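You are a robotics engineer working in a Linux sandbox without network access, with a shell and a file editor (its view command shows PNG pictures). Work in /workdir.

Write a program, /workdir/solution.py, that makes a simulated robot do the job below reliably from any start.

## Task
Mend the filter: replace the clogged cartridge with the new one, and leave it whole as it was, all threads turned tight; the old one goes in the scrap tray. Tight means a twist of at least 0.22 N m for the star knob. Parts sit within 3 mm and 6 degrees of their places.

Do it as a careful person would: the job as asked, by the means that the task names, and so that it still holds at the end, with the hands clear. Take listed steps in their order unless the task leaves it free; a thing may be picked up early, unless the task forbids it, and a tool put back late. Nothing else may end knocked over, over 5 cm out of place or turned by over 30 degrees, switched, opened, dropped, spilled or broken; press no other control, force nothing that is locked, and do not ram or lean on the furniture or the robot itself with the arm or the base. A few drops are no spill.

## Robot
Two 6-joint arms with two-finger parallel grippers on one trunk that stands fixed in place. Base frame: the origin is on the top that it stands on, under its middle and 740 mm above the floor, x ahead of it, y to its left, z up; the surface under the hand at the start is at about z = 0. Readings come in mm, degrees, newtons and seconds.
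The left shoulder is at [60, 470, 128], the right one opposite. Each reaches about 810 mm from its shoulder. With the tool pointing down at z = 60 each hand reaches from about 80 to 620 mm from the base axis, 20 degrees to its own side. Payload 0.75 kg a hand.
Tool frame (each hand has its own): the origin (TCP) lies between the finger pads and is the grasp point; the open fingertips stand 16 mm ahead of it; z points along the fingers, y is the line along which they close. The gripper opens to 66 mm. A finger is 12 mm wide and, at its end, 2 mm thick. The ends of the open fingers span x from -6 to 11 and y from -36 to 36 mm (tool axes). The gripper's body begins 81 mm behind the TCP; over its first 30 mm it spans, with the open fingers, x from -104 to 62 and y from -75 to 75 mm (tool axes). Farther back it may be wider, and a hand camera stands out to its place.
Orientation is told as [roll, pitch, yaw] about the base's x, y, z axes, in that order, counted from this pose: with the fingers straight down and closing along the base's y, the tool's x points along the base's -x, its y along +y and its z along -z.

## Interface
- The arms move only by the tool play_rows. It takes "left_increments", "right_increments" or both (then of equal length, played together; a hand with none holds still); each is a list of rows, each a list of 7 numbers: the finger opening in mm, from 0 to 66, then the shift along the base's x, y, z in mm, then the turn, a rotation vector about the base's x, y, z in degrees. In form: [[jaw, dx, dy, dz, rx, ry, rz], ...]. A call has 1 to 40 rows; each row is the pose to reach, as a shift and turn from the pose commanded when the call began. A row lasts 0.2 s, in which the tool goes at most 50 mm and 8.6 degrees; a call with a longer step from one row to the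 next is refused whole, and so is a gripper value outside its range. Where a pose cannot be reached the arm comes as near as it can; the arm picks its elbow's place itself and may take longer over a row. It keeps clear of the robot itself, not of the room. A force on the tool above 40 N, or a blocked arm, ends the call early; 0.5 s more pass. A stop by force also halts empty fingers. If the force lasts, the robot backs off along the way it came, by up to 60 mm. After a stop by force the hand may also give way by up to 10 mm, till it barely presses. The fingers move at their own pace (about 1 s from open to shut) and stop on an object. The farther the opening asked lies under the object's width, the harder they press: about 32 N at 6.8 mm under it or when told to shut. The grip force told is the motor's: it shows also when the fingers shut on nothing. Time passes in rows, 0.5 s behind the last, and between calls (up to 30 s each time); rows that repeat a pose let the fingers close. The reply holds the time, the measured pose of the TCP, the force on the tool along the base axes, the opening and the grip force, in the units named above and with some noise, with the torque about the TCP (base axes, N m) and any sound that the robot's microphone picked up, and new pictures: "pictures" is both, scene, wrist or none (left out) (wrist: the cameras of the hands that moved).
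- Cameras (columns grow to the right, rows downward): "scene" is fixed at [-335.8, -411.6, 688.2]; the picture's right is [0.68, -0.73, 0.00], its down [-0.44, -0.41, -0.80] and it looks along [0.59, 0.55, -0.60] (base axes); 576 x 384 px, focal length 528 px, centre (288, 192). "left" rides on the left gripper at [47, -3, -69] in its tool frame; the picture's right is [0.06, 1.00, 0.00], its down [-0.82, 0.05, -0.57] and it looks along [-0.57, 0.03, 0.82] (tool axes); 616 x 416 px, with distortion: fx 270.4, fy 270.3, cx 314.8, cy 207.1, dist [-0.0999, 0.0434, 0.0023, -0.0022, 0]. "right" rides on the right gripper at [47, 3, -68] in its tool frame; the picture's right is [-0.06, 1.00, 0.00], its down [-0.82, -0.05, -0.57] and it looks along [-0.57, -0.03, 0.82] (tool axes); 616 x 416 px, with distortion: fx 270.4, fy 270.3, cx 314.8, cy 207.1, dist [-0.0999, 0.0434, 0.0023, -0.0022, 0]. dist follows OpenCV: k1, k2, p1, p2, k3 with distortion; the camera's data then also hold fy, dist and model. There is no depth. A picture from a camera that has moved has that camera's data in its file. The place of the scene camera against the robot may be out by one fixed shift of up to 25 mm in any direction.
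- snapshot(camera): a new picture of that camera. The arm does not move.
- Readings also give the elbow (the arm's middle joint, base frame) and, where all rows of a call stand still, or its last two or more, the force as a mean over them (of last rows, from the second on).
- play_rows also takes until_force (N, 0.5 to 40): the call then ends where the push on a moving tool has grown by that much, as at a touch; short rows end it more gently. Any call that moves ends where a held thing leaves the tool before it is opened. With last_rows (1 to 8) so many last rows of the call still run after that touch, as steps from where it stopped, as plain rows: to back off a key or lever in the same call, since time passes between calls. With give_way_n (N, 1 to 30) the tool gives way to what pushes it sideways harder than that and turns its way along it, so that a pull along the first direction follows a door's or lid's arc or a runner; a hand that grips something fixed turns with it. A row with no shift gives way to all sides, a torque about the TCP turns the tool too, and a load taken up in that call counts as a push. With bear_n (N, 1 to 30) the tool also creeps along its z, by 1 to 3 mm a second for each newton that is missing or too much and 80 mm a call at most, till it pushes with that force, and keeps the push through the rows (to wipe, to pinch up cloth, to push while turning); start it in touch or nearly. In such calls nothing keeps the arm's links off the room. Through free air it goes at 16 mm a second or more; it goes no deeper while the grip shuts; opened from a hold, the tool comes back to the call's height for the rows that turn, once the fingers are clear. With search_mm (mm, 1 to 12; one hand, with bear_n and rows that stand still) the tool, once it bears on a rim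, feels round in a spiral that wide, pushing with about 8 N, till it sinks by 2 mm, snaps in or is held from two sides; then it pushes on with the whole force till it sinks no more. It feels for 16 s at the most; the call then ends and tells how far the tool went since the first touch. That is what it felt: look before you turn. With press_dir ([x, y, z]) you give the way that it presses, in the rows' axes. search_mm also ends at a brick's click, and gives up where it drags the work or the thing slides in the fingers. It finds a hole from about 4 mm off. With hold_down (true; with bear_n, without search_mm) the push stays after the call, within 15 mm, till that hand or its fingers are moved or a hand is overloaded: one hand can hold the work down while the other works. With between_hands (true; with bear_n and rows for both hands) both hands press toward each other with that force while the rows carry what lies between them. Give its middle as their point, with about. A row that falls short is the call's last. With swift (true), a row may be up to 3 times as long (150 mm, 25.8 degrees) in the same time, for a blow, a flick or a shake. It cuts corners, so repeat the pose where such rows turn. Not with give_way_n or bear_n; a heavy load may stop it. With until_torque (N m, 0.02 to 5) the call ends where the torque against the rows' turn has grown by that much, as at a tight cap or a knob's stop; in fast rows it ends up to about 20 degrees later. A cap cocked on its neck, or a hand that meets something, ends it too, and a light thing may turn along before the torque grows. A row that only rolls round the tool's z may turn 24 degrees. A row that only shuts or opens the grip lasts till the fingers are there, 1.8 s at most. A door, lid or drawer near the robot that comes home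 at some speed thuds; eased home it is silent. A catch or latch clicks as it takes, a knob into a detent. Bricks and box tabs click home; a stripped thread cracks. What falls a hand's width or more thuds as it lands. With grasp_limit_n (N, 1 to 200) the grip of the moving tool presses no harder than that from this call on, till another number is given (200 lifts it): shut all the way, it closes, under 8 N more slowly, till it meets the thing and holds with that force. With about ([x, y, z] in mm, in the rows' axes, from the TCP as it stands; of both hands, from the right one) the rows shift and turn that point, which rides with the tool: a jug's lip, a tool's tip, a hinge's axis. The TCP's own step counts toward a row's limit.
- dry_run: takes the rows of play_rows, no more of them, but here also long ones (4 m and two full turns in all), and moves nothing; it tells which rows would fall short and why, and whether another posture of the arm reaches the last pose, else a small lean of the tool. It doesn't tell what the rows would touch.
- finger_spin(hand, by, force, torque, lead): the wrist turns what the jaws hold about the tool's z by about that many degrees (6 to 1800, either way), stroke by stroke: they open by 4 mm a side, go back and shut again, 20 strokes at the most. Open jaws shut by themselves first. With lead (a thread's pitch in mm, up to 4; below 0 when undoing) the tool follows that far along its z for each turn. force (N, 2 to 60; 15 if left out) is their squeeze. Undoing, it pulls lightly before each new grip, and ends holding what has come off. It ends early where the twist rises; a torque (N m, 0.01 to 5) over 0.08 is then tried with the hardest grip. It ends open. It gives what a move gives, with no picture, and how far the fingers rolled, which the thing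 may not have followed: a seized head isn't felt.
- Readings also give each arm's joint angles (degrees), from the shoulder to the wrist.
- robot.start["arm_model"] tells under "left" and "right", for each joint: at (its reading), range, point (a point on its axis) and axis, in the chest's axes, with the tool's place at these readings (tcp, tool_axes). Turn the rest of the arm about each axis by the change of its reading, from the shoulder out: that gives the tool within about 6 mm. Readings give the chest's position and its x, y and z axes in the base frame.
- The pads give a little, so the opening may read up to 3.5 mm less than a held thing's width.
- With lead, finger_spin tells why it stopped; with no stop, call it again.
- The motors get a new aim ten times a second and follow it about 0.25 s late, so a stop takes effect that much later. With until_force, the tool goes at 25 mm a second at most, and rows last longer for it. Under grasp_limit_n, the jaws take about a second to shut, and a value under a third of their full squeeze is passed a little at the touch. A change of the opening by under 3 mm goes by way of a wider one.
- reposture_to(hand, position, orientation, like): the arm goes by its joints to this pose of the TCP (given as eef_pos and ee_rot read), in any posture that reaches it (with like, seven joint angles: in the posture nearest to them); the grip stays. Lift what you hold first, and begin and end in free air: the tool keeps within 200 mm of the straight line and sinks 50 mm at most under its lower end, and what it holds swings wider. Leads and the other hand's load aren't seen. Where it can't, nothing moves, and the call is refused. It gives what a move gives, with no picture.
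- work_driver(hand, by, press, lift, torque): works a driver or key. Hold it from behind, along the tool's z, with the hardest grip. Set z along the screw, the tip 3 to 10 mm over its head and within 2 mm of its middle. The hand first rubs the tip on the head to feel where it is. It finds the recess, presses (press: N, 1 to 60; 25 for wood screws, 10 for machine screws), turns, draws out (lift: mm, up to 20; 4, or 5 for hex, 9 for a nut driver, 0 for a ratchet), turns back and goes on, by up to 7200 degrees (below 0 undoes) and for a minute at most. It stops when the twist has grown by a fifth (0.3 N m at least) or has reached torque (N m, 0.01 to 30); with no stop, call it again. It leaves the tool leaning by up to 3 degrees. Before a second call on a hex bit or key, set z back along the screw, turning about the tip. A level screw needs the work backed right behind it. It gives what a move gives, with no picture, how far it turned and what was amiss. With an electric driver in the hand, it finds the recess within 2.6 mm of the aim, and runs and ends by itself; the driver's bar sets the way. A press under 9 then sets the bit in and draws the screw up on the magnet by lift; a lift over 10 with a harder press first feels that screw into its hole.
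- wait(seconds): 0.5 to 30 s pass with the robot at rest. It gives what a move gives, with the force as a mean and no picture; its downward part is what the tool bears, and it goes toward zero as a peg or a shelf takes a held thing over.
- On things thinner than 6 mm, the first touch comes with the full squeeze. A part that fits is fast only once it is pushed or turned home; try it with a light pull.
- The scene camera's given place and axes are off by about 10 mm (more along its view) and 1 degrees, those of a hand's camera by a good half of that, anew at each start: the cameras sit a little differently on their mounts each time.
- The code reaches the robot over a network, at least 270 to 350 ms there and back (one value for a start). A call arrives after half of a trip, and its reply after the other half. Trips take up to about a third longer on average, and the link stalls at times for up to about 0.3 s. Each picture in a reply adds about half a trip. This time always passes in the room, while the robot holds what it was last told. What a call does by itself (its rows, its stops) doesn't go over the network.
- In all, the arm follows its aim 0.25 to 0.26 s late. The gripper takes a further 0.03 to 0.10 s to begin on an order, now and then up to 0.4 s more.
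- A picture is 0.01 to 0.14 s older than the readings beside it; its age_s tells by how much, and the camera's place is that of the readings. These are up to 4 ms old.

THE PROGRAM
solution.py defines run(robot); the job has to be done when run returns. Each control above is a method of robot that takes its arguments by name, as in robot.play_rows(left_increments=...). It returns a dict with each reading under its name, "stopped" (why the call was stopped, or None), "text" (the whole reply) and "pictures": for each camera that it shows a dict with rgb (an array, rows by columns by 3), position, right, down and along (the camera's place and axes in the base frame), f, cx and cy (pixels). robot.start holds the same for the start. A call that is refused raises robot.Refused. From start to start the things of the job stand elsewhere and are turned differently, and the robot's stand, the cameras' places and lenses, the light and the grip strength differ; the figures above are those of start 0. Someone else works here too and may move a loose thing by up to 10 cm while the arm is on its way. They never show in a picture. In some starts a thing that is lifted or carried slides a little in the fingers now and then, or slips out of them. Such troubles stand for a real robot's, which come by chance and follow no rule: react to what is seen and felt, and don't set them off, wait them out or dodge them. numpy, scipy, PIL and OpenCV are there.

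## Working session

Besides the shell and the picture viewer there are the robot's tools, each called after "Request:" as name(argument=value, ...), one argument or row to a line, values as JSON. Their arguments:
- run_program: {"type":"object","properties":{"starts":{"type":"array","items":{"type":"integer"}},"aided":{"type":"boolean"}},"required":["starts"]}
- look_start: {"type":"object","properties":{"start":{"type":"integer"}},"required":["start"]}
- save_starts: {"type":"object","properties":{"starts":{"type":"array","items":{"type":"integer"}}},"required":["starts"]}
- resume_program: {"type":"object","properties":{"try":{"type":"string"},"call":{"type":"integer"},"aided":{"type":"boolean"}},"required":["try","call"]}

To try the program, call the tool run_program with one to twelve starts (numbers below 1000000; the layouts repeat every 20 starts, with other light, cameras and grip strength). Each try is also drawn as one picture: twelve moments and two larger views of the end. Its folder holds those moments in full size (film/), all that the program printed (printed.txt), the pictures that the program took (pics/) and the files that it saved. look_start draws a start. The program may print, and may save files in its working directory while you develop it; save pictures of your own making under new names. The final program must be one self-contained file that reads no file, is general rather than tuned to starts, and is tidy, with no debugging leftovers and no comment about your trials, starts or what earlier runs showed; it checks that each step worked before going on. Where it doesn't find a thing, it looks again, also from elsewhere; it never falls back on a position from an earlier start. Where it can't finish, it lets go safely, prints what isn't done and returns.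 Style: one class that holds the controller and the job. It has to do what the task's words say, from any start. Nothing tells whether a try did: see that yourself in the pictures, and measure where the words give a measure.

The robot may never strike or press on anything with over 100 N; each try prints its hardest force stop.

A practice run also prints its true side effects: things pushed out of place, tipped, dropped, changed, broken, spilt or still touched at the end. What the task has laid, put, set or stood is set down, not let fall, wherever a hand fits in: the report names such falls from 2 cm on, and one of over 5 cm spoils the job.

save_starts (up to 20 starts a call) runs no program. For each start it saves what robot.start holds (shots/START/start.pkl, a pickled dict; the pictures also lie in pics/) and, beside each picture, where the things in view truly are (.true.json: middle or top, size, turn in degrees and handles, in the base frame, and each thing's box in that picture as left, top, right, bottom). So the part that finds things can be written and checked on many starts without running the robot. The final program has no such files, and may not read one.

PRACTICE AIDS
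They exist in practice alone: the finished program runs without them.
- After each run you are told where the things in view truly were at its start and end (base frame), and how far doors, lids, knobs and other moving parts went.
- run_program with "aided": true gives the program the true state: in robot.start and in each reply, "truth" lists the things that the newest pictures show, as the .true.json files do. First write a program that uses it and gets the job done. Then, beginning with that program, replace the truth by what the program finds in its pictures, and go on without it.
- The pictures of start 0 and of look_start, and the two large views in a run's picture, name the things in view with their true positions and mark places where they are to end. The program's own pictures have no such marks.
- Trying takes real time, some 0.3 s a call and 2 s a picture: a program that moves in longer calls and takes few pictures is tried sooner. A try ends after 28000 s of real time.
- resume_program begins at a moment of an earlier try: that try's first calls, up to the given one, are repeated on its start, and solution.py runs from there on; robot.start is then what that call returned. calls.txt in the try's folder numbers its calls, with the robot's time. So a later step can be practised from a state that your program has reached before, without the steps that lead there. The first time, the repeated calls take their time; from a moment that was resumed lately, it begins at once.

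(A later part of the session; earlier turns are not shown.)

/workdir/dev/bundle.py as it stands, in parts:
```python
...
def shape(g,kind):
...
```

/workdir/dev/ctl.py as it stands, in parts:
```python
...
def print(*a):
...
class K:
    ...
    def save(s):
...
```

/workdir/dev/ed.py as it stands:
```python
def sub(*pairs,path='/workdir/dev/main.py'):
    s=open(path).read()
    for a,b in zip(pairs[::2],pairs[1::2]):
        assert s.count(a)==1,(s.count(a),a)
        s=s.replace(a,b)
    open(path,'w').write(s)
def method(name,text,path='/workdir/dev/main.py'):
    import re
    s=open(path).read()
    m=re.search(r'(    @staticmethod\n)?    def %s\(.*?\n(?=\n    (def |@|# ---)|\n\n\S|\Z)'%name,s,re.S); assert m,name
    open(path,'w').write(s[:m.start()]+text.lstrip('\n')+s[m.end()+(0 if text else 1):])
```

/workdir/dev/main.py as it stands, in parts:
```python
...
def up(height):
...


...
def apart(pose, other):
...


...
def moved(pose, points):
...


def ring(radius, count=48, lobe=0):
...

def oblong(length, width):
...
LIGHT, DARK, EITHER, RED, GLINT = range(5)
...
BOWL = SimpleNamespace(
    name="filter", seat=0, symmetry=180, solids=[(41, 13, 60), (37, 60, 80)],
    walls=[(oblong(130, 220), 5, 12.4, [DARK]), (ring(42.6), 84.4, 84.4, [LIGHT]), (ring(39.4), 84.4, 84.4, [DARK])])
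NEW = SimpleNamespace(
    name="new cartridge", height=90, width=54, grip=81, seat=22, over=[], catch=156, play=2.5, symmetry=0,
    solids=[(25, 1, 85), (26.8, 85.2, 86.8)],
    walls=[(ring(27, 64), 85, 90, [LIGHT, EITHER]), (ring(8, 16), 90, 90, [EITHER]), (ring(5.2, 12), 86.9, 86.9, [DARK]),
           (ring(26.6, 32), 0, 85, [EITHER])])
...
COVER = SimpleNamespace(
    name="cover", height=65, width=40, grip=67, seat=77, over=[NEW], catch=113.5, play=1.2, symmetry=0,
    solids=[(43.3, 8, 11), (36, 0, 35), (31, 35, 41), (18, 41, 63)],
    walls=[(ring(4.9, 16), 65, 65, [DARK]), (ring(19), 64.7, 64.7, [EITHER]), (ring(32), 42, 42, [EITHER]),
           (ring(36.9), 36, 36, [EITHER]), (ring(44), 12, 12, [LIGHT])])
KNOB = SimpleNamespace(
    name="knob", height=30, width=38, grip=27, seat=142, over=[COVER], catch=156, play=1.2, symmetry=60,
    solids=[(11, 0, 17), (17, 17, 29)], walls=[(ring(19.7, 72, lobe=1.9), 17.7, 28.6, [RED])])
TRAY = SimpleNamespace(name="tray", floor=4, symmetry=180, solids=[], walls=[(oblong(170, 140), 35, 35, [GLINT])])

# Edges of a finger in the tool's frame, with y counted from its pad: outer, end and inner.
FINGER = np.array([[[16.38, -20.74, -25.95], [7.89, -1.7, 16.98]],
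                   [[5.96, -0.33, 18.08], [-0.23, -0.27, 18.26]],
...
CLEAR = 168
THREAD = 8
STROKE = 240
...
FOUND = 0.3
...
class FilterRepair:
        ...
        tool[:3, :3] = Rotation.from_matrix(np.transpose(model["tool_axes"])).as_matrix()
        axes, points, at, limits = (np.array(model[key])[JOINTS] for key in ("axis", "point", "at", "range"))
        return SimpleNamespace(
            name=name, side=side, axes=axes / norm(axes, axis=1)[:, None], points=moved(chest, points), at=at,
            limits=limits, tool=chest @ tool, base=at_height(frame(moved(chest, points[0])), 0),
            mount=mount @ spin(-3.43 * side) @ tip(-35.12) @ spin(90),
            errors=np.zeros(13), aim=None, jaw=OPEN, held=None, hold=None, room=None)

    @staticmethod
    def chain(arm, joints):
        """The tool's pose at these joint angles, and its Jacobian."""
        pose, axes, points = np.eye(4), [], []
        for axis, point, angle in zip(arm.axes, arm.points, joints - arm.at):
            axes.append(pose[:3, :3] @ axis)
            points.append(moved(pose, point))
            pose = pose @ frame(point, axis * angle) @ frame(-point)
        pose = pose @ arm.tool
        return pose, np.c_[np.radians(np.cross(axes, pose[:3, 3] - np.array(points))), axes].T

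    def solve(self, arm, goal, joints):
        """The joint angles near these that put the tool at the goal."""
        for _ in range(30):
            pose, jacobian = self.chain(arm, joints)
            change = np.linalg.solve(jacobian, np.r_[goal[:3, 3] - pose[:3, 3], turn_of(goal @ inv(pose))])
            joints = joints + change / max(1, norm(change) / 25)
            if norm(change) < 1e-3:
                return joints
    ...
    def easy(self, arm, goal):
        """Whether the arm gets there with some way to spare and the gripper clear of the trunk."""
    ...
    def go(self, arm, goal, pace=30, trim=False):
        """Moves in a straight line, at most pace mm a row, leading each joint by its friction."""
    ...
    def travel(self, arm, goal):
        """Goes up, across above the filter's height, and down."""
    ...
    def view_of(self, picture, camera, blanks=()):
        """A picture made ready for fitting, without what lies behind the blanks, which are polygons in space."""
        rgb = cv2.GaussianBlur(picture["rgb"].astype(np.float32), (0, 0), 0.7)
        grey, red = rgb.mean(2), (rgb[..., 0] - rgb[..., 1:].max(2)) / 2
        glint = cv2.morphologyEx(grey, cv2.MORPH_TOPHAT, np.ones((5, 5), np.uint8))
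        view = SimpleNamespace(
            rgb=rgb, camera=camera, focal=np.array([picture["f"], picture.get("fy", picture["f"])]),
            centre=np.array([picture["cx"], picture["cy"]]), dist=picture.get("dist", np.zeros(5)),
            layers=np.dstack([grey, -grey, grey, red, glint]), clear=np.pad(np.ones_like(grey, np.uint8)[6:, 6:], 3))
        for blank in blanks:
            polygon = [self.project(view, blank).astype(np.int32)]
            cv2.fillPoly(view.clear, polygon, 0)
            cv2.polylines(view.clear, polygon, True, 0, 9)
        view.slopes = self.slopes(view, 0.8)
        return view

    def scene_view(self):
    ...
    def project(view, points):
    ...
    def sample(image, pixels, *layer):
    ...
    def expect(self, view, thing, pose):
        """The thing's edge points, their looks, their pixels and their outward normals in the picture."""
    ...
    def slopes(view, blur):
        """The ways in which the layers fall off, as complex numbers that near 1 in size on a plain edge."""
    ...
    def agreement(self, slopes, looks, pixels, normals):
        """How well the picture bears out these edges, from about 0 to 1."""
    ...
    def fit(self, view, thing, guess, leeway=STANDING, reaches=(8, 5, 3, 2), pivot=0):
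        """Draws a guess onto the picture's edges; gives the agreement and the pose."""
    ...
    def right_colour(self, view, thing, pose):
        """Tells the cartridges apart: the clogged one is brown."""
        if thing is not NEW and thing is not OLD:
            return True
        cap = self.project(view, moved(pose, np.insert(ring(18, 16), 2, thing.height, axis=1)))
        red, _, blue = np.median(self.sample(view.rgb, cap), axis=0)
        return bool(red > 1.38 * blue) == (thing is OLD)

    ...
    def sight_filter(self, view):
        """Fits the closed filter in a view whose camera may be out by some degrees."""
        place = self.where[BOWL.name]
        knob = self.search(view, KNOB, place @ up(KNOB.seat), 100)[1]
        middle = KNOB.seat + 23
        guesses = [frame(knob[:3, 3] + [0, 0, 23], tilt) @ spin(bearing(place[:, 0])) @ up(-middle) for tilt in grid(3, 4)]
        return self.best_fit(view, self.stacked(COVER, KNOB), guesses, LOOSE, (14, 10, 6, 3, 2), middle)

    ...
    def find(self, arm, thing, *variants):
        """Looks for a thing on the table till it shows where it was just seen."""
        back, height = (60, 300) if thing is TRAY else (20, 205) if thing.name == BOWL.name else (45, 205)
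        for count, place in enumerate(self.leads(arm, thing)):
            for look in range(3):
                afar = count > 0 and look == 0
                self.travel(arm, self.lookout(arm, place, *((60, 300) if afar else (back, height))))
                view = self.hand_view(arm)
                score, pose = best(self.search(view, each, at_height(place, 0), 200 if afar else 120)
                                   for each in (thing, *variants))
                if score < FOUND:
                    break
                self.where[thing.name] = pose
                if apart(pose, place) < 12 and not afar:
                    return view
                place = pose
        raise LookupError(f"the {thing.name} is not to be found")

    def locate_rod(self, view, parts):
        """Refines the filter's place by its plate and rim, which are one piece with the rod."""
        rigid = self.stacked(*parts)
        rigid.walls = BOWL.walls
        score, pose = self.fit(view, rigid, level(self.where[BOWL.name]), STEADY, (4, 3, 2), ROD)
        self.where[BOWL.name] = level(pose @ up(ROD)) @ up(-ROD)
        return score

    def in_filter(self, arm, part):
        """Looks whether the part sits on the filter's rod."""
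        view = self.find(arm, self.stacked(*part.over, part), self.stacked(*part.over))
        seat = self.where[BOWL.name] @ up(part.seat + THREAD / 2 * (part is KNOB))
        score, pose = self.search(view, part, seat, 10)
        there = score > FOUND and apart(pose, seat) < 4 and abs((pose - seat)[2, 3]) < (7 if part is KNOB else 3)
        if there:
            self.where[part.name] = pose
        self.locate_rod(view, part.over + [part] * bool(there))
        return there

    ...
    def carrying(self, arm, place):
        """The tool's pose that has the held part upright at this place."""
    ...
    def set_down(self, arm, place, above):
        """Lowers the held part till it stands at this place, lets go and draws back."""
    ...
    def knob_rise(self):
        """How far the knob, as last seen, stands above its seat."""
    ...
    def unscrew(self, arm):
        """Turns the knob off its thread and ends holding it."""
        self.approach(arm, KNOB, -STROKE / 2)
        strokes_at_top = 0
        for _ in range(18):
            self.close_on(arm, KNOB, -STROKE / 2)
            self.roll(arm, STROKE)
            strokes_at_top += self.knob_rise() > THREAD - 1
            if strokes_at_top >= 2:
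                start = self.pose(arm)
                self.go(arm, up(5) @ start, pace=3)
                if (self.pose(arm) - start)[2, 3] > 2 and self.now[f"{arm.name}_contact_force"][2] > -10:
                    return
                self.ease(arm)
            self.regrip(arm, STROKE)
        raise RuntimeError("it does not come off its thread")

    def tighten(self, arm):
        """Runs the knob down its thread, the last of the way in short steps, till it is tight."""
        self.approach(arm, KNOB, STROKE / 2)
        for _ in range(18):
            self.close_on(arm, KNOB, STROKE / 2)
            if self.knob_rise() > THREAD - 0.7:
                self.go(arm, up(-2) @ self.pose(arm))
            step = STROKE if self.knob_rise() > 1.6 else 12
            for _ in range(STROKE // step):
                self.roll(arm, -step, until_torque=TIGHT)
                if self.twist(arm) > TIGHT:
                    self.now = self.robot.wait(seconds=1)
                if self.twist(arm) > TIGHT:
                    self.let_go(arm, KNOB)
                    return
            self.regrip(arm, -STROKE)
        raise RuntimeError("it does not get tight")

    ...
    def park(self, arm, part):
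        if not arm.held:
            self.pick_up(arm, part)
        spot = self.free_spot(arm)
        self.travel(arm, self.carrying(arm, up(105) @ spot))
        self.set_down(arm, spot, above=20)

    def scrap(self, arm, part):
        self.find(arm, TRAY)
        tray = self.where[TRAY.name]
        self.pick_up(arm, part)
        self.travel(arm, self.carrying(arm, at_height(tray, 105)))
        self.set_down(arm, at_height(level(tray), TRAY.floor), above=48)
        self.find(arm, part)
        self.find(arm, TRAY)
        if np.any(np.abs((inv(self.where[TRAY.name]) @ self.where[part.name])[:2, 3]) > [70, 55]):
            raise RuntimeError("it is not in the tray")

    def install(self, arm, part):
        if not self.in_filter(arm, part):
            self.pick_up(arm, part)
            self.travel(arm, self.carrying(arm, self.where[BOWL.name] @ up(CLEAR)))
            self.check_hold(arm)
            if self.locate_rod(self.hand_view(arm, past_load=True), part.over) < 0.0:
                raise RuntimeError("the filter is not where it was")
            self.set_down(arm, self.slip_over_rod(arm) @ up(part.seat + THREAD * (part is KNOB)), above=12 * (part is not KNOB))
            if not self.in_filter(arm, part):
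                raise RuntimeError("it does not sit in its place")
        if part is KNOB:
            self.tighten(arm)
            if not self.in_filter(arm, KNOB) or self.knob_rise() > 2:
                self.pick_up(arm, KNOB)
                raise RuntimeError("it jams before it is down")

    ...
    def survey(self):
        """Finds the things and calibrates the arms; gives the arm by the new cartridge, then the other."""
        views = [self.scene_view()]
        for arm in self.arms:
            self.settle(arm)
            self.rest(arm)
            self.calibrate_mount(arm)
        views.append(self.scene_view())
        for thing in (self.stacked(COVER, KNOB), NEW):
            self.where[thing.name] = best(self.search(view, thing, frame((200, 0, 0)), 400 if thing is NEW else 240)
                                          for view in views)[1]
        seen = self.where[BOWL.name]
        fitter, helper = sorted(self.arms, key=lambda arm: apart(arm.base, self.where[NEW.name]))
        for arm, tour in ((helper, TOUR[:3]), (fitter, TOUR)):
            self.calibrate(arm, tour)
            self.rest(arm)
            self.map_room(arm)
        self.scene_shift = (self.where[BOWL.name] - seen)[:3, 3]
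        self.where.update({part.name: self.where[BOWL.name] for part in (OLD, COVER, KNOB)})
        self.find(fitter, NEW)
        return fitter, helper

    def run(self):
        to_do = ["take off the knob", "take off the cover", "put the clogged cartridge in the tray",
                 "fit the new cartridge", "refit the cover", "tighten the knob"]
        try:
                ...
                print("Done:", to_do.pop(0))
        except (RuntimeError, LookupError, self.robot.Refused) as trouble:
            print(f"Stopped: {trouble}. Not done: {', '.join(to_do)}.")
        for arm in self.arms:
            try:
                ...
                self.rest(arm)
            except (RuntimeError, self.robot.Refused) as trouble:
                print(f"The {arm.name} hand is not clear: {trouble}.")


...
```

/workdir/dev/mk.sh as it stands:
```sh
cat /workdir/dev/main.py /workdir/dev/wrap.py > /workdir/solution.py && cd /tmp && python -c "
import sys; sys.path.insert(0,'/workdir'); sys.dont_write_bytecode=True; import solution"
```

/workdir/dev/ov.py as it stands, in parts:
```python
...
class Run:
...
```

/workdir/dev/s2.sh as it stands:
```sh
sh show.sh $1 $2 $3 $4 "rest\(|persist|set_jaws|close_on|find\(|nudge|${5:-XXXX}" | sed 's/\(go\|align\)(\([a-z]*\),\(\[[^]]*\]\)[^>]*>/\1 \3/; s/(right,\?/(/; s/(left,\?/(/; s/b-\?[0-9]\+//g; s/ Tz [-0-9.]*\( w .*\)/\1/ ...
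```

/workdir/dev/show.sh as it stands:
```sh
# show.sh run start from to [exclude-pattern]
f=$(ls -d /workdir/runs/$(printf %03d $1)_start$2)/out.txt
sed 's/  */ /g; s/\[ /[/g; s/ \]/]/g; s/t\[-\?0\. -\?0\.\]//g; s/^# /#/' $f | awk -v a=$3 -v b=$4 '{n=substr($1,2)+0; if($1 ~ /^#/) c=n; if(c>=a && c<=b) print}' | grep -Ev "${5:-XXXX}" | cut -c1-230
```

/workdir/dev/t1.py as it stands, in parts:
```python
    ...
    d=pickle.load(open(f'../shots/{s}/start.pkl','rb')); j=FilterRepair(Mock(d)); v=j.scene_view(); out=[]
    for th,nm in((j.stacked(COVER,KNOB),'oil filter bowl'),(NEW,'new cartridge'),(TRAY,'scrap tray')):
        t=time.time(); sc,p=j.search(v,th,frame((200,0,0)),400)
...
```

```bash
cd /workdir/dev; cp main.py main_v1.py; python - <<'E'
from ed import *
sub('''TRAY = SimpleNamespace(name="tray", floor=4, symmetry=180, solids=[], walls=[(oblong(170, 140), 35, 35, [GLINT])])
''','''TRAY = SimpleNamespace(name="tray", floor=4, symmetry=180, solids=[], walls=[(oblong(170, 140), 35, 35, [GLINT])])
TRAY_FROM_ABOVE = SimpleNamespace(**{**vars(TRAY), "walls": [(oblong(166, 136), 0, 35, [DARK]),
                                                             (oblong(160, 130)[::-1], 4, 33, [LIGHT])]})
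''',
'self.stacked(COVER, KNOB), guesses','self.stacked([COVER, KNOB]), guesses',
'(self.stacked(COVER, KNOB), NEW)','(self.stacked([COVER, KNOB]), NEW)',
'''        rigid = self.stacked(*parts)
        rigid.walls = BOWL.walls
        score, pose = self.fit(view, rigid, level''','''        score, pose = self.fit(view, self.stacked([], parts), level''',
'''        view = self.find(arm, self.stacked(*part.over, part), self.stacked(*part.over))
''','''        with_part = self.stacked(part.over, [part]) if part is KNOB else self.stacked([*part.over, part])
        view = self.find(arm, with_part, self.stacked(part.over))
''',
'strokes_at_top += self.knob_rise() > THREAD - 1\n','strokes_at_top += self.knob_rise() > THREAD - 1.8\n',
'''            if self.knob_rise() > THREAD - 0.7:
                self.go(arm, up(-2) @ self.pose(arm))
            step = STROKE if self.knob_rise() > 1.6 else 12
''','''            self.go(arm, up(-2) @ self.pose(arm))
            step = STROKE if self.knob_rise() > 1.8 else 12
''',
'''        self.find(arm, TRAY)
        tray =''','''        self.find(arm, TRAY, TRAY_FROM_ABOVE)
        tray =''',
'''        self.find(arm, TRAY)
        if np''','''        self.find(arm, TRAY, TRAY_FROM_ABOVE)
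        if np''',
'''            self.travel(arm, self.carrying(arm, self.where[BOWL.name] @ up(CLEAR)))
''','''            above = self.carrying(arm, self.where[BOWL.name] @ up(CLEAR))
            self.travel(arm, up(15) @ above if self.easy(arm, up(15) @ above) else above)
''',
'self.set_down(arm, spot, above=20)','self.set_down(arm, spot, above=24)',
'''            except (RuntimeError, self.robot.Refused) as trouble:
                print(f"The {arm''','''            except (RuntimeError, LookupError, self.robot.Refused) as trouble:
                print(f"The {arm''')
method('stacked','''
    @staticmethod
    def stacked(shown, hiding=()):
        """The filter and parts on it as one thing; of the hiding parts, only what they hide counts."""
        return SimpleNamespace(
            name=BOWL.name, symmetry=BOWL.symmetry,
            walls=[(section, bottom + part.seat, top + part.seat, looks)
                   for part in (BOWL, *shown) for section, bottom, top, looks in part.walls],
            solids=[(radius, bottom + part.seat, top + part.seat)
                    for part in (BOWL, *shown, *hiding) for radius, bottom, top in part.solids])
''')
E
sed -i 's/stacked(COVER,KNOB)/stacked([COVER,KNOB])/' t1.py; sh mk.sh; grep -l "left the tool" ../runs/*/out.txt; grep -h -B8 -A3 "stopped=the held" ../runs/015*/out.txt | cut -c1-200 | head -30
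```

```text
../runs/015_start1/out.txt
```

Request:
run_program(
  starts=[3,10,11,13,14,15,16,17,18,19],
  aided=true,
)

```text
start 3: the program ran to its end; ended at 825 s after 400 calls; force stops 0; side effects: none; picture: runs/016_start3/film.png
truly, at the start (base frame, mm): new cartridge middle [213.0, -242.0, 45.0], turned -124.0 degrees; filter cover middle [190.0, 0.0, 110.0], turned -90.0 degrees; star knob middle [190.0, 0.0, 157.0], turned -90.0 degrees; filter scrap top [289.0, 230.0, 4.0], turned -88.0 degrees; oil filter bowl middle [190.0, 0.0, 78.0], turned -90.0 degrees; scrap tray middle [289.0, 230.0, 18.0], turned -88.0 degrees; oil filter leaflet middle [514.0, -86.0, 133.0], turned -92.0 degrees
truly, at the end (base frame, mm): new cartridge middle [190.0, 0.0, 67.0], turned -106.0 degrees; filter cover middle [189.0, 0.0, 110.0], turned -90.0 degrees; star knob middle [190.0, 0.0, 157.0], turned 4.0 degrees; clogged cartridge middle [291.0, 227.0, 49.0], turned -61.0 degrees; filter scrap top [289.0, 230.0, 4.0], turned -88.0 degrees; scrap tray middle [289.0, 230.0, 18.0], turned -88.0 degrees
Done: take off the knob
Done: take off the cover
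Done: put the clogged cartridge in the tray
Done: fit the new cartridge
Done: refit the cover
Done: tighten the knob
clock 824.4 calls 401 cpu 63

start 10: the program ran to its end; ended at 827 s after 411 calls; force stops 0; side effects: none; picture: runs/016_start10/film.png
truly, at the start (base frame, mm): new cartridge middle [40.0, -190.0, 45.0], turned -106.0 degrees; filter cover middle [240.0, -50.0, 110.0], turned -90.0 degrees; star knob middle [240.0, -50.0, 157.0], turned -90.0 degrees; filter scrap top [236.0, 202.0, 4.0], turned -125.0 degrees; oil filter bowl middle [240.0, -50.0, 78.0], turned -90.0 degrees; oil filter leaflet middle [523.0, -164.0, 133.0], turned -103.0 degrees; scrap tray middle [236.0, 202.0, 18.0], turned -125.0 degrees
truly, at the end (base frame, mm): filter cover middle [240.0, -51.0, 110.0], turned -96.0 degrees; star knob middle [240.0, -50.0, 157.0], turned 11.0 degrees; clogged cartridge middle [237.0, 199.0, 49.0], turned -75.0 degrees; filter scrap top [236.0, 202.0, 4.0], turned -125.0 degrees; scrap tray middle [236.0, 202.0, 18.0], turned -125.0 degrees; oil filter leaflet middle [523.0, -164.0, 133.0], turned -103.0 degrees
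Done: take off the knob
Done: take off the cover
Done: put the clogged cartridge in the tray
Done: fit the new cartridge
Done: refit the cover
Done: tighten the knob
clock 826.5 calls 412 cpu 60

start 11: the program ran to its end; ended at 911 s after 437 calls; force stops 0; side effects: none; picture: runs/016_start11/film.png
truly, at the start (base frame, mm): new cartridge middle [266.0, -264.0, 45.0], turned -136.0 degrees; filter cover middle [190.0, 0.0, 110.0], turned -90.0 degrees; star knob middle [190.0, 0.0, 157.0], turned -90.0 degrees; filter scrap top [275.0, 281.0, 4.0], turned -120.0 degrees; oil filter leaflet middle [472.0, -90.0, 133.0], turned -83.0 degrees; oil filter bowl middle [190.0, 0.0, 78.0], turned -90.0 degrees; scrap tray middle [275.0, 281.0, 18.0], turned -120.0 degrees
truly, at the end (base frame, mm): new cartridge middle [191.0, -1.0, 67.0], turned -107.0 degrees; filter cover middle [190.0, -1.0, 110.0], turned -90.0 degrees; star knob middle [190.0, 0.0, 157.0], turned 17.0 degrees; clogged cartridge middle [277.0, 279.0, 49.0], turned -57.0 degrees; filter scrap top [275.0, 281.0, 4.0], turned -120.0 degrees; scrap tray middle [275.0, 281.0, 18.0], turned -120.0 degrees
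Done: take off the knob
Done: take off the cover
clogged cartridge: it is not where it was
Done: put the clogged cartridge in the tray
Done: fit the new cartridge
Done: refit the cover
knob: it is not where it was
Done: tighten the knob
clock 910.8 calls 438 cpu 71

start 13: the program ran to its end; ended at 809 s after 414 calls; force stops 0; side effects: none; picture: runs/016_start13/film.png
truly, at the start (base frame, mm): new cartridge middle [253.0, -222.0, 45.0], turned -155.0 degrees; filter cover middle [140.0, -50.0, 110.0], turned -90.0 degrees; star knob middle [140.0, -50.0, 157.0], turned -90.0 degrees; filter scrap top [232.0, 199.0, 4.0], turned -115.0 degrees; oil filter leaflet middle [461.0, -61.0, 133.0], turned -93.0 degrees; scrap tray middle [232.0, 199.0, 18.0], turned -115.0 degrees; oil filter bowl middle [140.0, -50.0, 78.0], turned -90.0 degrees
truly, at the end (base frame, mm): new cartridge middle [141.0, -51.0, 67.0], turned -122.0 degrees; filter cover middle [140.0, -50.0, 110.0], turned -87.0 degrees; star knob middle [140.0, -50.0, 157.0], turned 24.0 degrees; clogged cartridge middle [235.0, 195.0, 49.0], turned -67.0 degrees; filter scrap top [232.0, 199.0, 4.0], turned -115.0 degrees; scrap tray middle [232.0, 199.0, 18.0], turned -115.0 degrees
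Done: take off the knob
Done: take off the cover
Done: put the clogged cartridge in the tray
Done: fit the new cartridge
Done: refit the cover
knob: it is not where it was
Done: tighten the knob
clock 809.0 calls 415 cpu 63

start 14: the program ran to its end; ended at 805 s after 413 calls; force stops 0; side effects: none; picture: runs/016_start14/film.png
truly, at the start (base frame, mm): new cartridge middle [263.0, 308.0, 45.0], turned 31.0 degrees; filter cover middle [160.0, 100.0, 110.0], turned 90.0 degrees; star knob middle [160.0, 100.0, 157.0], turned 90.0 degrees; filter scrap top [66.0, -181.0, 4.0], turned 76.0 degrees
truly, at the end (base frame, mm): filter cover middle [161.0, 100.0, 110.0], turned 90.0 degrees; star knob middle [160.0, 100.0, 157.0], turned 156.0 degrees; clogged cartridge middle [66.0, -181.0, 49.0], turned 100.0 degrees; filter scrap top [66.0, -181.0, 4.0], turned 76.0 degrees
Done: take off the knob
Done: take off the cover
Done: put the clogged cartridge in the tray
Done: fit the new cartridge
Done: refit the cover
Done: tighten the knob
clock 805.0 calls 414 cpu 61

start 15: the program ran to its end; ended at 837 s after 412 calls; force stops 0; side effects: none; picture: runs/016_start15/film.png
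truly, at the start (base frame, mm): new cartridge middle [177.0, -277.0, 45.0], turned 39.0 degrees; filter cover middle [190.0, 0.0, 110.0], turned -90.0 degrees; star knob middle [190.0, 0.0, 157.0], turned -90.0 degrees; filter scrap top [305.0, 249.0, 4.0], turned -91.0 degrees; oil filter leaflet middle [465.0, -84.0, 133.0], turned -83.0 degrees; oil filter bowl middle [190.0, 0.0, 78.0], turned -90.0 degrees; scrap tray middle [305.0, 249.0, 18.0], turned -91.0 degrees
truly, at the end (base frame, mm): filter cover middle [190.0, 0.0, 110.0], turned -90.0 degrees; star knob middle [190.0, 0.0, 157.0], turned -9.0 degrees; clogged cartridge middle [305.0, 248.0, 49.0], turned -57.0 degrees; filter scrap top [305.0, 249.0, 4.0], turned -91.0 degrees; scrap tray middle [305.0, 249.0, 18.0], turned -91.0 degrees
Done: take off the knob
Done: take off the cover
Done: put the clogged cartridge in the tray
Done: fit the new cartridge
Done: refit the cover
Done: tighten the knob
clock 836.8 calls 413 cpu 59

start 16: the program ran to its end; ended at 818 s after 405 calls; force stops 0; side effects: none; picture: runs/016_start16/film.png
truly, at the start (base frame, mm): new cartridge middle [157.0, -242.0, 45.0], turned -70.0 degrees; filter cover middle [190.0, 0.0, 110.0], turned -90.0 degrees; star knob middle [190.0, 0.0, 157.0], turned -90.0 degrees; filter scrap top [162.0, 277.0, 4.0], turned -53.0 degrees; oil filter leaflet middle [467.0, -40.0, 133.0], turned -80.0 degrees; oil filter bowl middle [190.0, 0.0, 78.0], turned -90.0 degrees; scrap tray middle [162.0, 277.0, 18.0], turned -53.0 degrees
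truly, at the end (base frame, mm): new cartridge middle [191.0, 1.0, 67.0], turned -63.0 degrees; filter cover middle [190.0, -1.0, 110.0], turned -90.0 degrees; star knob middle [190.0, 0.0, 157.0], turned -104.0 degrees; clogged cartridge middle [163.0, 272.0, 49.0], turned -77.0 degrees; filter scrap top [162.0, 277.0, 4.0], turned -53.0 degrees; scrap tray middle [162.0, 277.0, 18.0], turned -53.0 degrees
Done: take off the knob
Done: take off the cover
Done: put the clogged cartridge in the tray
Done: fit the new cartridge
Done: refit the cover
Done: tighten the knob
clock 817.5 calls 406 cpu 62

start 17: the program ran to its end; ended at 798 s after 410 calls; force stops 0; side effects: none; picture: runs/016_start17/film.png
truly, at the start (base frame, mm): new cartridge middle [104.0, -237.0, 45.0], turned 164.0 degrees; filter cover middle [190.0, 0.0, 110.0], turned -90.0 degrees; star knob middle [190.0, 0.0, 157.0], turned -90.0 degrees; filter scrap top [261.0, 259.0, 4.0], turned -87.0 degrees; oil filter bowl middle [190.0, 0.0, 78.0], turned -90.0 degrees; oil filter leaflet middle [473.0, -7.0, 133.0], turned -89.0 degrees; scrap tray middle [261.0, 259.0, 18.0], turned -87.0 degrees
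truly, at the end (base frame, mm): new cartridge middle [191.0, 0.0, 67.0], turned 160.0 degrees; filter cover middle [191.0, 0.0, 110.0], turned -91.0 degrees; star knob middle [190.0, 0.0, 157.0], turned 16.0 degrees; clogged cartridge middle [263.0, 257.0, 49.0], turned -62.0 degrees; filter scrap top [261.0, 259.0, 4.0], turned -87.0 degrees; scrap tray middle [261.0, 259.0, 18.0], turned -87.0 degrees
Done: take off the knob
Done: take off the cover
Done: put the clogged cartridge in the tray
Done: fit the new cartridge
Done: refit the cover
Done: tighten the knob
clock 798.1 calls 411 cpu 63

start 18: the program ran to its end; ended at 844 s after 425 calls; force stops 0; side effects: none; picture: runs/016_start18/film.png
truly, at the start (base frame, mm): new cartridge middle [159.0, -213.0, 45.0], turned 78.0 degrees; filter cover middle [190.0, 0.0, 110.0], turned -90.0 degrees; star knob middle [190.0, 0.0, 157.0], turned -90.0 degrees; filter scrap top [198.0, 252.0, 4.0], turned -102.0 degrees; oil filter leaflet middle [472.0, -32.0, 133.0], turned -107.0 degrees; oil filter bowl middle [190.0, 0.0, 78.0], turned -90.0 degrees; scrap tray middle [198.0, 252.0, 18.0], turned -102.0 degrees
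truly, at the end (base frame, mm): filter cover middle [189.0, 0.0, 110.0], turned -90.0 degrees; star knob middle [190.0, 0.0, 157.0], turned -1.0 degrees; clogged cartridge middle [199.0, 250.0, 49.0], turned -73.0 degrees; filter scrap top [198.0, 252.0, 4.0], turned -102.0 degrees; scrap tray middle [198.0, 252.0, 18.0], turned -102.0 degrees
Done: take off the knob
Done: take off the cover
Done: put the clogged cartridge in the tray
Done: fit the new cartridge
Done: refit the cover
Done: tighten the knob
clock 844.2 calls 426 cpu 66

start 19: the program ran to its end; ended at 840 s after 442 calls; force stops 0; side effects: none; picture: runs/016_start19/film.png
truly, at the start (base frame, mm): new cartridge middle [132.0, -247.0, 45.0], turned -131.0 degrees; filter cover middle [190.0, 0.0, 110.0], turned -90.0 degrees; star knob middle [190.0, 0.0, 157.0], turned -90.0 degrees; filter scrap top [240.0, 273.0, 4.0], turned -91.0 degrees; oil filter leaflet middle [440.0, -128.0, 133.0], turned -98.0 degrees; oil filter bowl middle [190.0, 0.0, 78.0], turned -90.0 degrees; scrap tray middle [240.0, 273.0, 18.0], turned -91.0 degrees
truly, at the end (base frame, mm): new cartridge middle [190.0, 0.0, 67.0], turned -128.0 degrees; filter cover middle [191.0, -1.0, 110.0], turned -90.0 degrees; star knob middle [190.0, 0.0, 157.0], turned -116.0 degrees; clogged cartridge middle [241.0, 271.0, 49.0], turned -64.0 degrees; filter scrap top [240.0, 273.0, 4.0], turned -91.0 degrees; scrap tray middle [240.0, 273.0, 18.0], turned -91.0 degrees; oil filter leaflet middle [440.0, -128.0, 133.0], turned -98.0 degrees
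Done: take off the knob
Done: take off the cover
Done: put the clogged cartridge in the tray
Done: fit the new cartridge
Done: refit the cover
Done: tighten the knob
clock 840.2 calls 443 cpu 67
```

```bash
cd /workdir/dev; for s in 11 13; do grep -B7 "look_again RAISED\|approach RAISED\|close_on RAISED\|tighten RAISED\|pick_up RAISED" ../runs/016_start$s/out.txt | cut -c1-210 | head -24; echo; done; python mv.py 16; for d in ../runs/016_*; do grep -B1 "let_go(.*knob" $d/out.txt | tail -2 | head -1 | sed 's/.*F\[/F[/'; done; grep -h '!!' ../runs/016_*/out.txt | head -20
```

```text
# 161   374s         go(left,[169.4 169.4 300. ]t[-0.  0.]b110) -> [170.1 168.8 299.6]t[-0.3 -0. ]b110 F[ 1.7 -5.6  3.9] Tz -0.02 w 66.0
# 162   374s         search(clogged cartridge,[190. 113.   0.]t[0. 0.]b-70,200) -> (0.39,[178.7 -20.6   1.6]t[-0.1 -0.1]b-7)  TRUE [190.   0.  67.]
# 163   379s         go(left,[168.1  23.1 205. ]t[-0.  0.]b104) -> [168.2  21.6 204.4]t[0.1 0. ]b104 F[-2.5  6.  -2.1] Tz 0.00 w 66.0
# 164   379s         search(clogged cartridge,[178.7 -20.6   0. ]t[-0.1 -0.1]b-7,120) -> (0.30,[175.7 -12.4   1.8]t[ 0.2 -0. ]b-4)  TRUE [190.   0.  67.]
# 164   379s       approach(left,clogged cartridge)
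# 165   382s         go(left,[175.7 -12.4 124.8]t[-0.  0.]b103) -> [173.9 -12.2 123.9]t[-0.3  0.1]b103 F[-0.7  0.1  1.6] Tz 0.00 w 66.0
# 166   382s         search(clogged cartridge,[175.7 -12.4   1.8]t[ 0.2 -0. ]b-4,10) -> (0.30,[180.4   9.3   0.9]t[-0.   0.2]b-2)  TRUE [190.   0.  67.]
# 166   382s       approach RAISED RuntimeError it is not where it was
# 166   382s     pick_up RAISED RuntimeError it is not where it was
--
# 270   602s       find(right,knob)
# 271   613s         go(right,[ 297.3 -443.   205. ]t[-0. -0.]b-174) -> [ 298.5 -443.9  206.6]t[-0.3 -0.1]b-174 F[-3.5  0.1 -2.9] Tz -0.01 w 66.0
# 272   613s         search(knob,[ 342.  -437.9    0. ]t[0. 0.]b0,120) -> (0.81,[ 342.7 -435.8    0.8]t[ 0. -0.]b6)  TRUE [ 340. -444.   15.]
# 272   613s       approach(right,knob)
# 273   616s         go(right,[ 342.7 -435.8  201. ]t[-0. -0.]b-174) -> [ 343.4 -435.8  202.3]t[-0.3  0.1]b-174 F[-3.9 -0.7 -1.3] Tz -0.01 w 66.0
# 274   619s         go(right,[ 342.7 -435.8   63.8]t[-0. -0.]b-174) -> [ 344.  -435.8   63.3]t[-0.1 -0. ]b-175 F[0.8 0.7 2.6] Tz 0.01 w 66.0
# 275   619s         search(knob,[ 342.7 -435.8    0.8]t[ 0. -0.]b6,10) -> (-0.01,[ 348.9 -412.1    0.8]t[0. 0.]b50)  TRUE [ 363. -507.   15.]
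# 275   619s       approach RAISED RuntimeError it is not where it was
# 275   619s     pick_up RAISED RuntimeError it is not where it was

# 246   522s       find(right,knob)
# 247   532s         go(right,[ 242.  -434.7  205. ]t[-0. -0.]b-169) -> [ 241.7 -435.9  205.4]t[0.2 0.1]b-169 F[ 0.   0.8 -0.3] Tz 0.00 w 66.0
# 248   532s         search(knob,[ 286.2 -426.1    0. ]t[0. 0.]b0,120) -> (0.82,[ 287.9 -426.7   -2.2]t[ 0. -0.]b10)  TRUE [ 290. -418.   15.]
# 248   532s       approach(right,knob)
# 249   535s         go(right,[ 287.9 -426.7  201. ]t[-0. -0.]b-170) -> [ 289.4 -426.1  202.5]t[-0.2  0.1]b-169 F[-3.8 -0.6 -1.6] Tz -0.01 w 66.0
# 250   538s         go(right,[ 287.9 -426.7   60.8]t[-0. -0.]b-170) -> [ 288.9 -426.2   61.2]t[-0.1 -0.1]b-170 F[1.6 0.7 3.7] Tz -0.01 w 66.0
# 251   538s         search(knob,[ 287.9 -426.7   -2.2]t[ 0. -0.]b10,10) -> (-0.04,[ 266.7 -420.5   -2.2]t[0. 0.]b30)  TRUE [ 343. -439.   15.]
# 251   538s       approach RAISED RuntimeError it is not where it was
# 251   538s     pick_up RAISED RuntimeError it is not where it was

10 #274instkno:[1,0,0] #306tigh:[-1,0,0]
11 #275instkno:star knob[23,-63,1]
13 #251instkno:star knob[53,-21,6]
14 
15 
16 
17 
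18 
19 
3 
F[ 0.7 -2.5 11.6] Tz 0.70 w 37.1
F[ 0.7 -1.6  1.2] Tz 0.73 w 37.0
F[1.1 3.2 2.4] Tz 0.66 w 37.0
F[-0.2 -3.4  5.7] Tz 0.64 w 37.1
F[ 0.9 -3.5  7.5] Tz 0.82 w 37.1
F[ 0.7 -4.   2.9] Tz 0.81 w 37.0
F[1.4 1.8 0.5] Tz 0.77 w 37.1
F[ 0.6 -3.   3.7] Tz 0.83 w 37.0
F[ 0.7 -3.4  6.4] Tz 0.64 w 37.0
F[1.1 2.4 8.5] Tz 0.68 w 36.9
```

View /workdir/runs/016_start11/film.png

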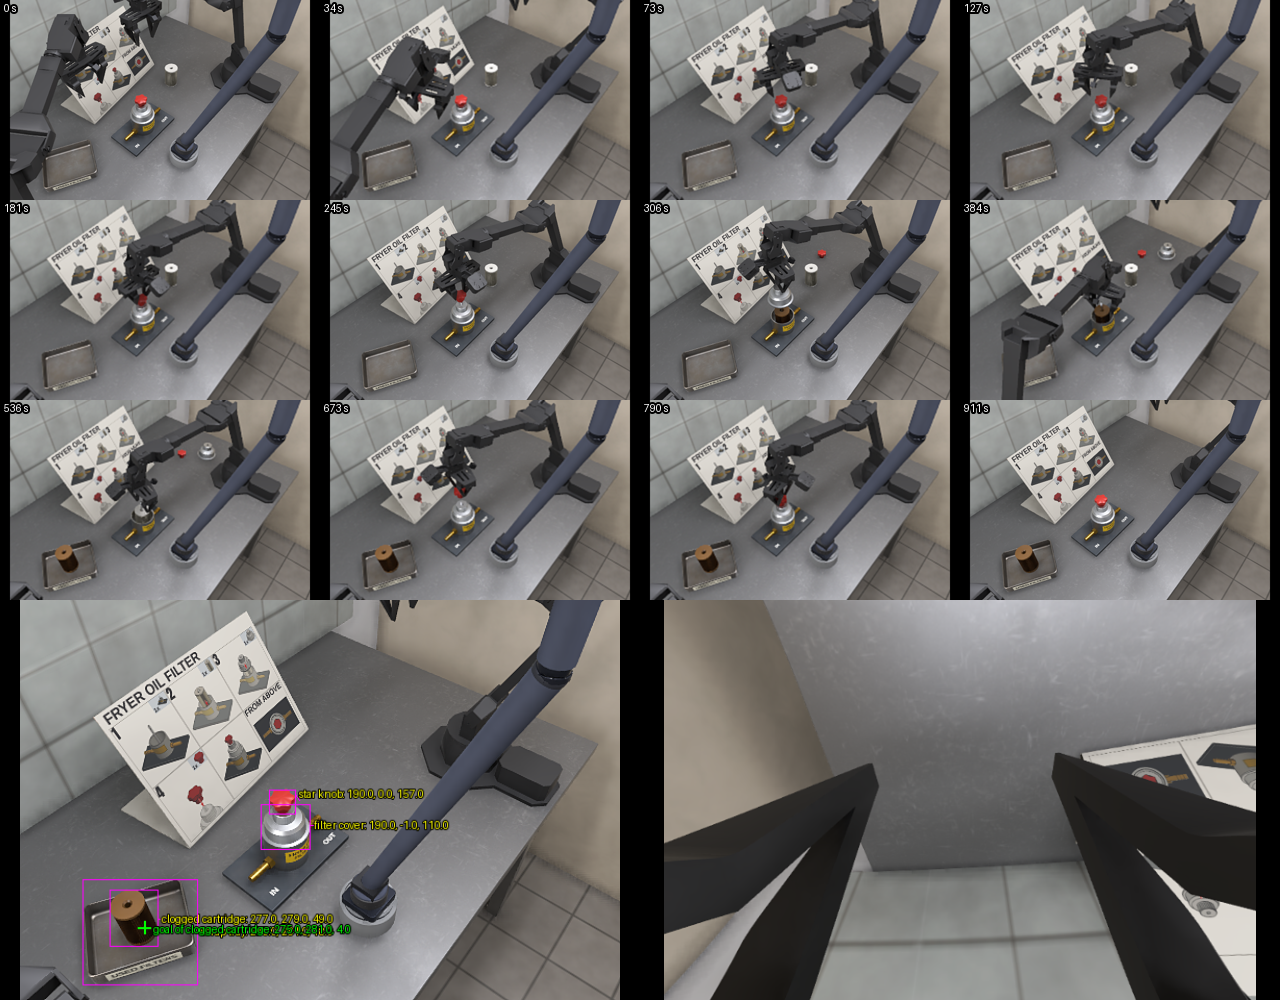

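```bash
cd /workdir/dev; N=40 sh s2.sh 016 11 148 178; python ov.py 016:11:$(grep "search(clog" ../runs/016_start11/out.txt | head -6 | sed 's/#\s*\([0-9]*\).*/\1/' | paste -sd,)
```

```text
ls: cannot access '/workdir/runs/014_start11': No such file or directory
sed: can't read /out.txt: No such file or directory
```

View /tmp/a.png

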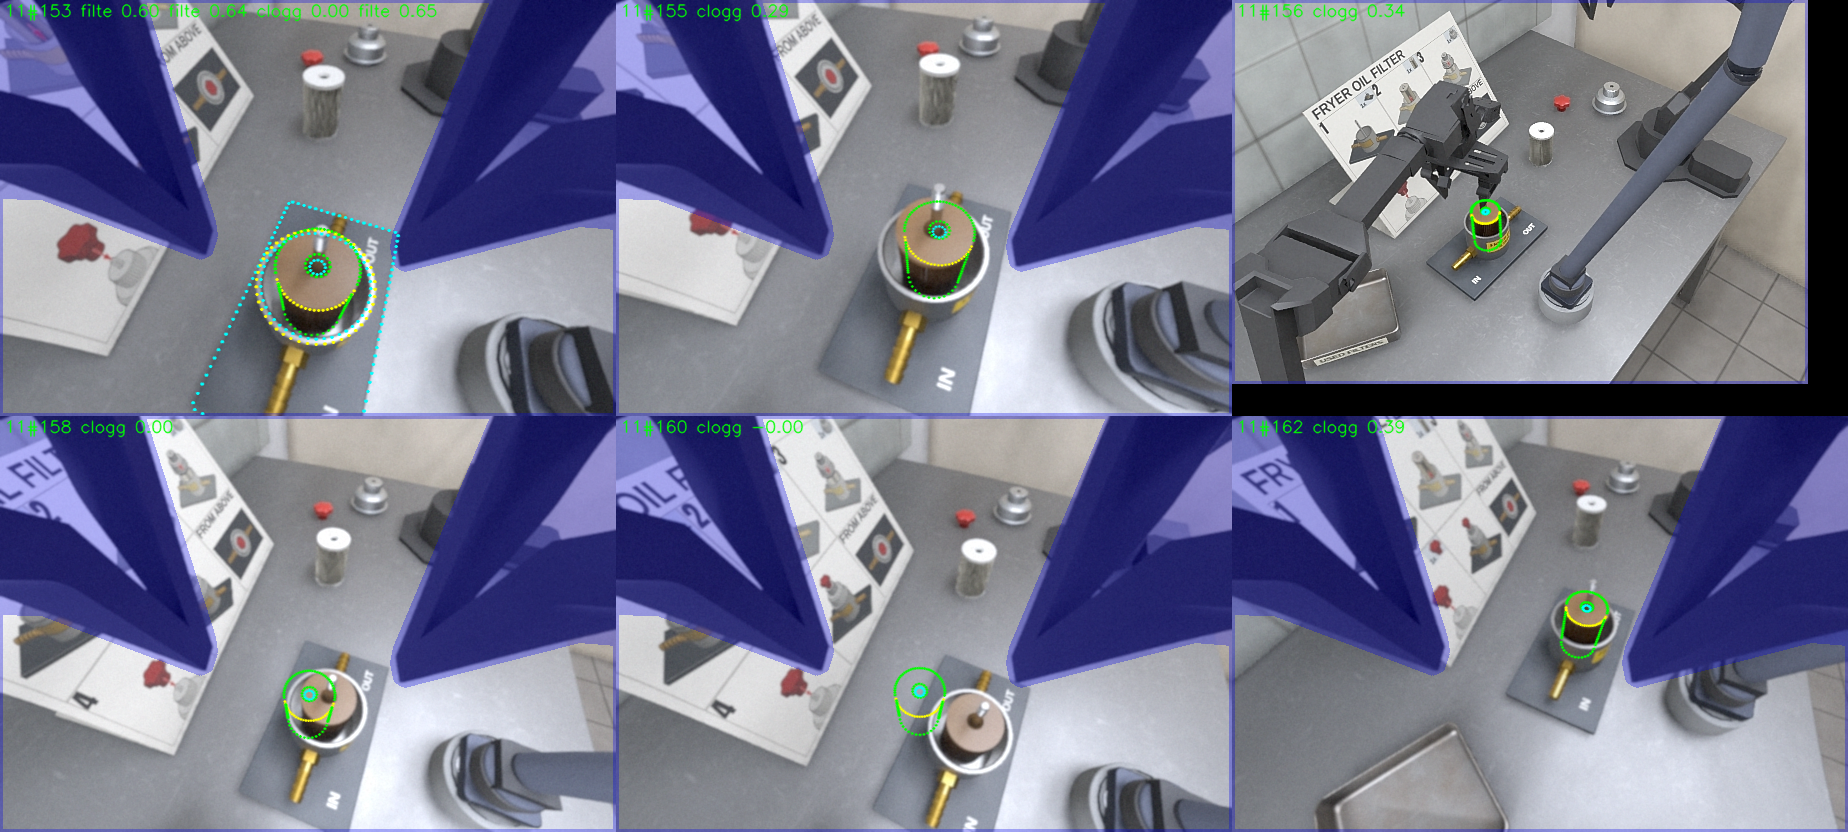

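```bash
cd /workdir/dev; cat > t9.py <<'E'
from ov import *
rows=[]
for d in sorted(glob.glob('/workdir/runs/01[5-9]_start*')+glob.glob('/workdir/runs/0[2-9]?_start*')):
    run,st=d.split('/')[-1].split('_start')
    try: R=Run(int(run),st)
    except Exception: continue
    j=R.j
    for kind,meta,a,k,r,truth in R.fits:
        nm=getattr(a[0],'name','')
        if 'cartr' not in nm: continue
        v=R.view(meta); p=r[1]
        sc=j.agreement(v.slopes,*j.expect(v,NEW,p)[1:])
        if sc<0.35: continue
        c=np.median(j.sample(v.rgb,j.project(v, moved(p, np.insert(ring(18, 16), 2, 90, axis=1)))),0)
        px=v.rgb[v.clear>0].astype(float)+1; cast=np.median(px[:,0]/px[:,2])
        rows.append((nm[0]=='c',v.rgb.shape[0]==384,c[0]/c[2],cast,c[0]/c[2]/cast,c[0]-c[2],c[2],c[2]/np.median(px[:,2]),int(run),int(st),meta[0]))
rows=np.array(rows,float); np.save('/tmp/col.npy',rows)
np.set_printoptions(precision=2)
for old in (0,1):
  for sc in (0,1):
    x=rows[(rows[:,0]==old)&(rows[:,1]==sc)]
    if len(x): print('old',old,'scene',sc,len(x)); print(np.percentile(x[:,2:8],[0,2,50,98,100],axis=0))
x=rows[rows[:,0]==1]; print(x[np.argsort(x[:,2])[:8]]); x=rows[rows[:,0]==0]; print(x[np.argsort(-x[:,2])[:8]])
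E
python t9.py
```

```text
old 0 scene 0 249
[[  0.97   0.94   0.79  -8.5  127.5    1.12]
 [  0.97   0.94   0.89  -7.02 132.96   1.19]
 [  1.08   1.06   1.02  14.   193.     1.36]
 [  1.29   1.28   1.05  48.5  254.5    1.93]
 [  1.32   1.3    1.06  55.   255.     2.04]]
old 0 scene 1 78
[[  0.99   0.97   0.83  -2.5  186.     1.41]
 [  0.99   0.97   0.84  -2.   193.66   1.53]
 [  1.02   1.12   0.95   5.   244.     2.05]
 [  1.16   1.23   1.03  33.42 255.     2.33]
 [  1.17   1.24   1.04  35.5  255.     2.34]]
old 1 scene 0 121
[[  1.4    0.92   1.37  32.5   42.     0.37]
 [  1.42   0.93   1.4   36.2   43.7    0.39]
 [  1.93   1.11   1.8   62.5   70.     0.58]
 [  2.41   1.18   2.08  89.8  114.8    0.93]
 [  2.46   1.25   2.17  96.5  131.5    0.98]]
[[  1.     0.     1.4    0.93   1.51  35.    87.     0.72  16.    17.   144.  ]
 [  1.     0.     1.4    0.92   1.52  41.   101.5    0.85  16.    17.   142.  ]
 [  1.     0.     1.41   0.94   1.5   42.   102.5    0.86  16.    11.   153.  ]
 [  1.     0.     1.43   0.94   1.53  47.5  109.5    0.81  16.    11.   174.  ]
 [  1.     0.     1.44   1.05   1.37  49.5  112.     0.93  15.    12.   169.  ]
 [  1.     0.     1.45   1.06   1.37  59.5  131.5    0.95  15.    12.   199.  ]
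 [  1.     0.     1.51   1.06   1.42  51.   100.5    0.86  15.     7.   154.  ]
 [  1.     0.     1.52   1.04   1.46  60.   115.     0.92  15.     7.   181.  ]]
[[  0.     0.     1.32   1.3    1.01  45.   141.5    1.33  15.     7.   209.  ]
 [  0.     0.     1.32   1.3    1.01  45.   141.5    1.33  15.     7.   209.  ]
 [  0.     0.     1.3    1.28   1.01  44.   147.5    1.28  15.     7.   207.  ]
 [  0.     0.     1.3    1.28   1.01  44.   147.5    1.28  15.     7.   207.  ]
 [  0.     0.     1.3    1.29   1.01  45.   151.5    1.15  15.     7.   198.  ]
 [  0.     0.     1.29   1.28   1.01  55.   188.5    1.5   15.     7.   195.  ]
 [  0.     0.     1.29   1.28   1.01  51.5  177.     1.28  15.     7.   200.  ]
 [  0.     0.     1.29   1.28   1.01  51.5  177.     1.28  15.     7.   200.  ]]
```

```bash
cd /workdir/dev; python - <<'E'
from ed import *
sub('''        view.slopes = self.slopes(view, 0.8)
''','''        view.slopes = self.slopes(view, 0.8)
        view.red_cast = np.median(((rgb[..., 0] + 1) / (rgb[..., 2] + 1))[view.clear > 0])
''',
'bool(red > 1.38 * blue)','bool(red > 1.17 * view.red_cast * blue)',
'''                if score < FOUND:
                    break
                self.where[thing.name] = pose
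''','''                if score < FOUND or thing.name != BOWL.name and apart(pose, self.where[BOWL.name]) < 60:
                    break
                self.where[thing.name] = pose
''')
E
sh mk.sh; cat show.sh; grep -n "left the tool" ../runs/015_start1/out.txt | head -3;
```

```text
# show.sh run start from to [exclude-pattern]
f=$(ls -d /workdir/runs/$(printf %03d $1)_start$2)/out.txt
sed 's/  */ /g; s/\[ /[/g; s/ \]/]/g; s/t\[-\?0\. -\?0\.\]//g; s/^# /#/' $f | awk -v a=$3 -v b=$4 '{n=substr($1,2)+0; if($1 ~ /^#/) c=n; if(c>=a && c<=b) print}' | grep -Ev "${5:-XXXX}" | cut -c1-230
247:   !! #160 stopped=stopped in row 22 (left hand): the held thing left the tool; the commanded pose is now the measured one heard=None
249:# 161   378s         go RAISED RuntimeError the left arm was stopped: stopped in row 22 (left hand): the held thing left the tool; the commanded pose is now the measured one
250:# 161   378s       lift RAISED RuntimeError the left arm was stopped: stopped in row 22 (left hand): the held thing left the tool; the commanded pose is now the measured one
```

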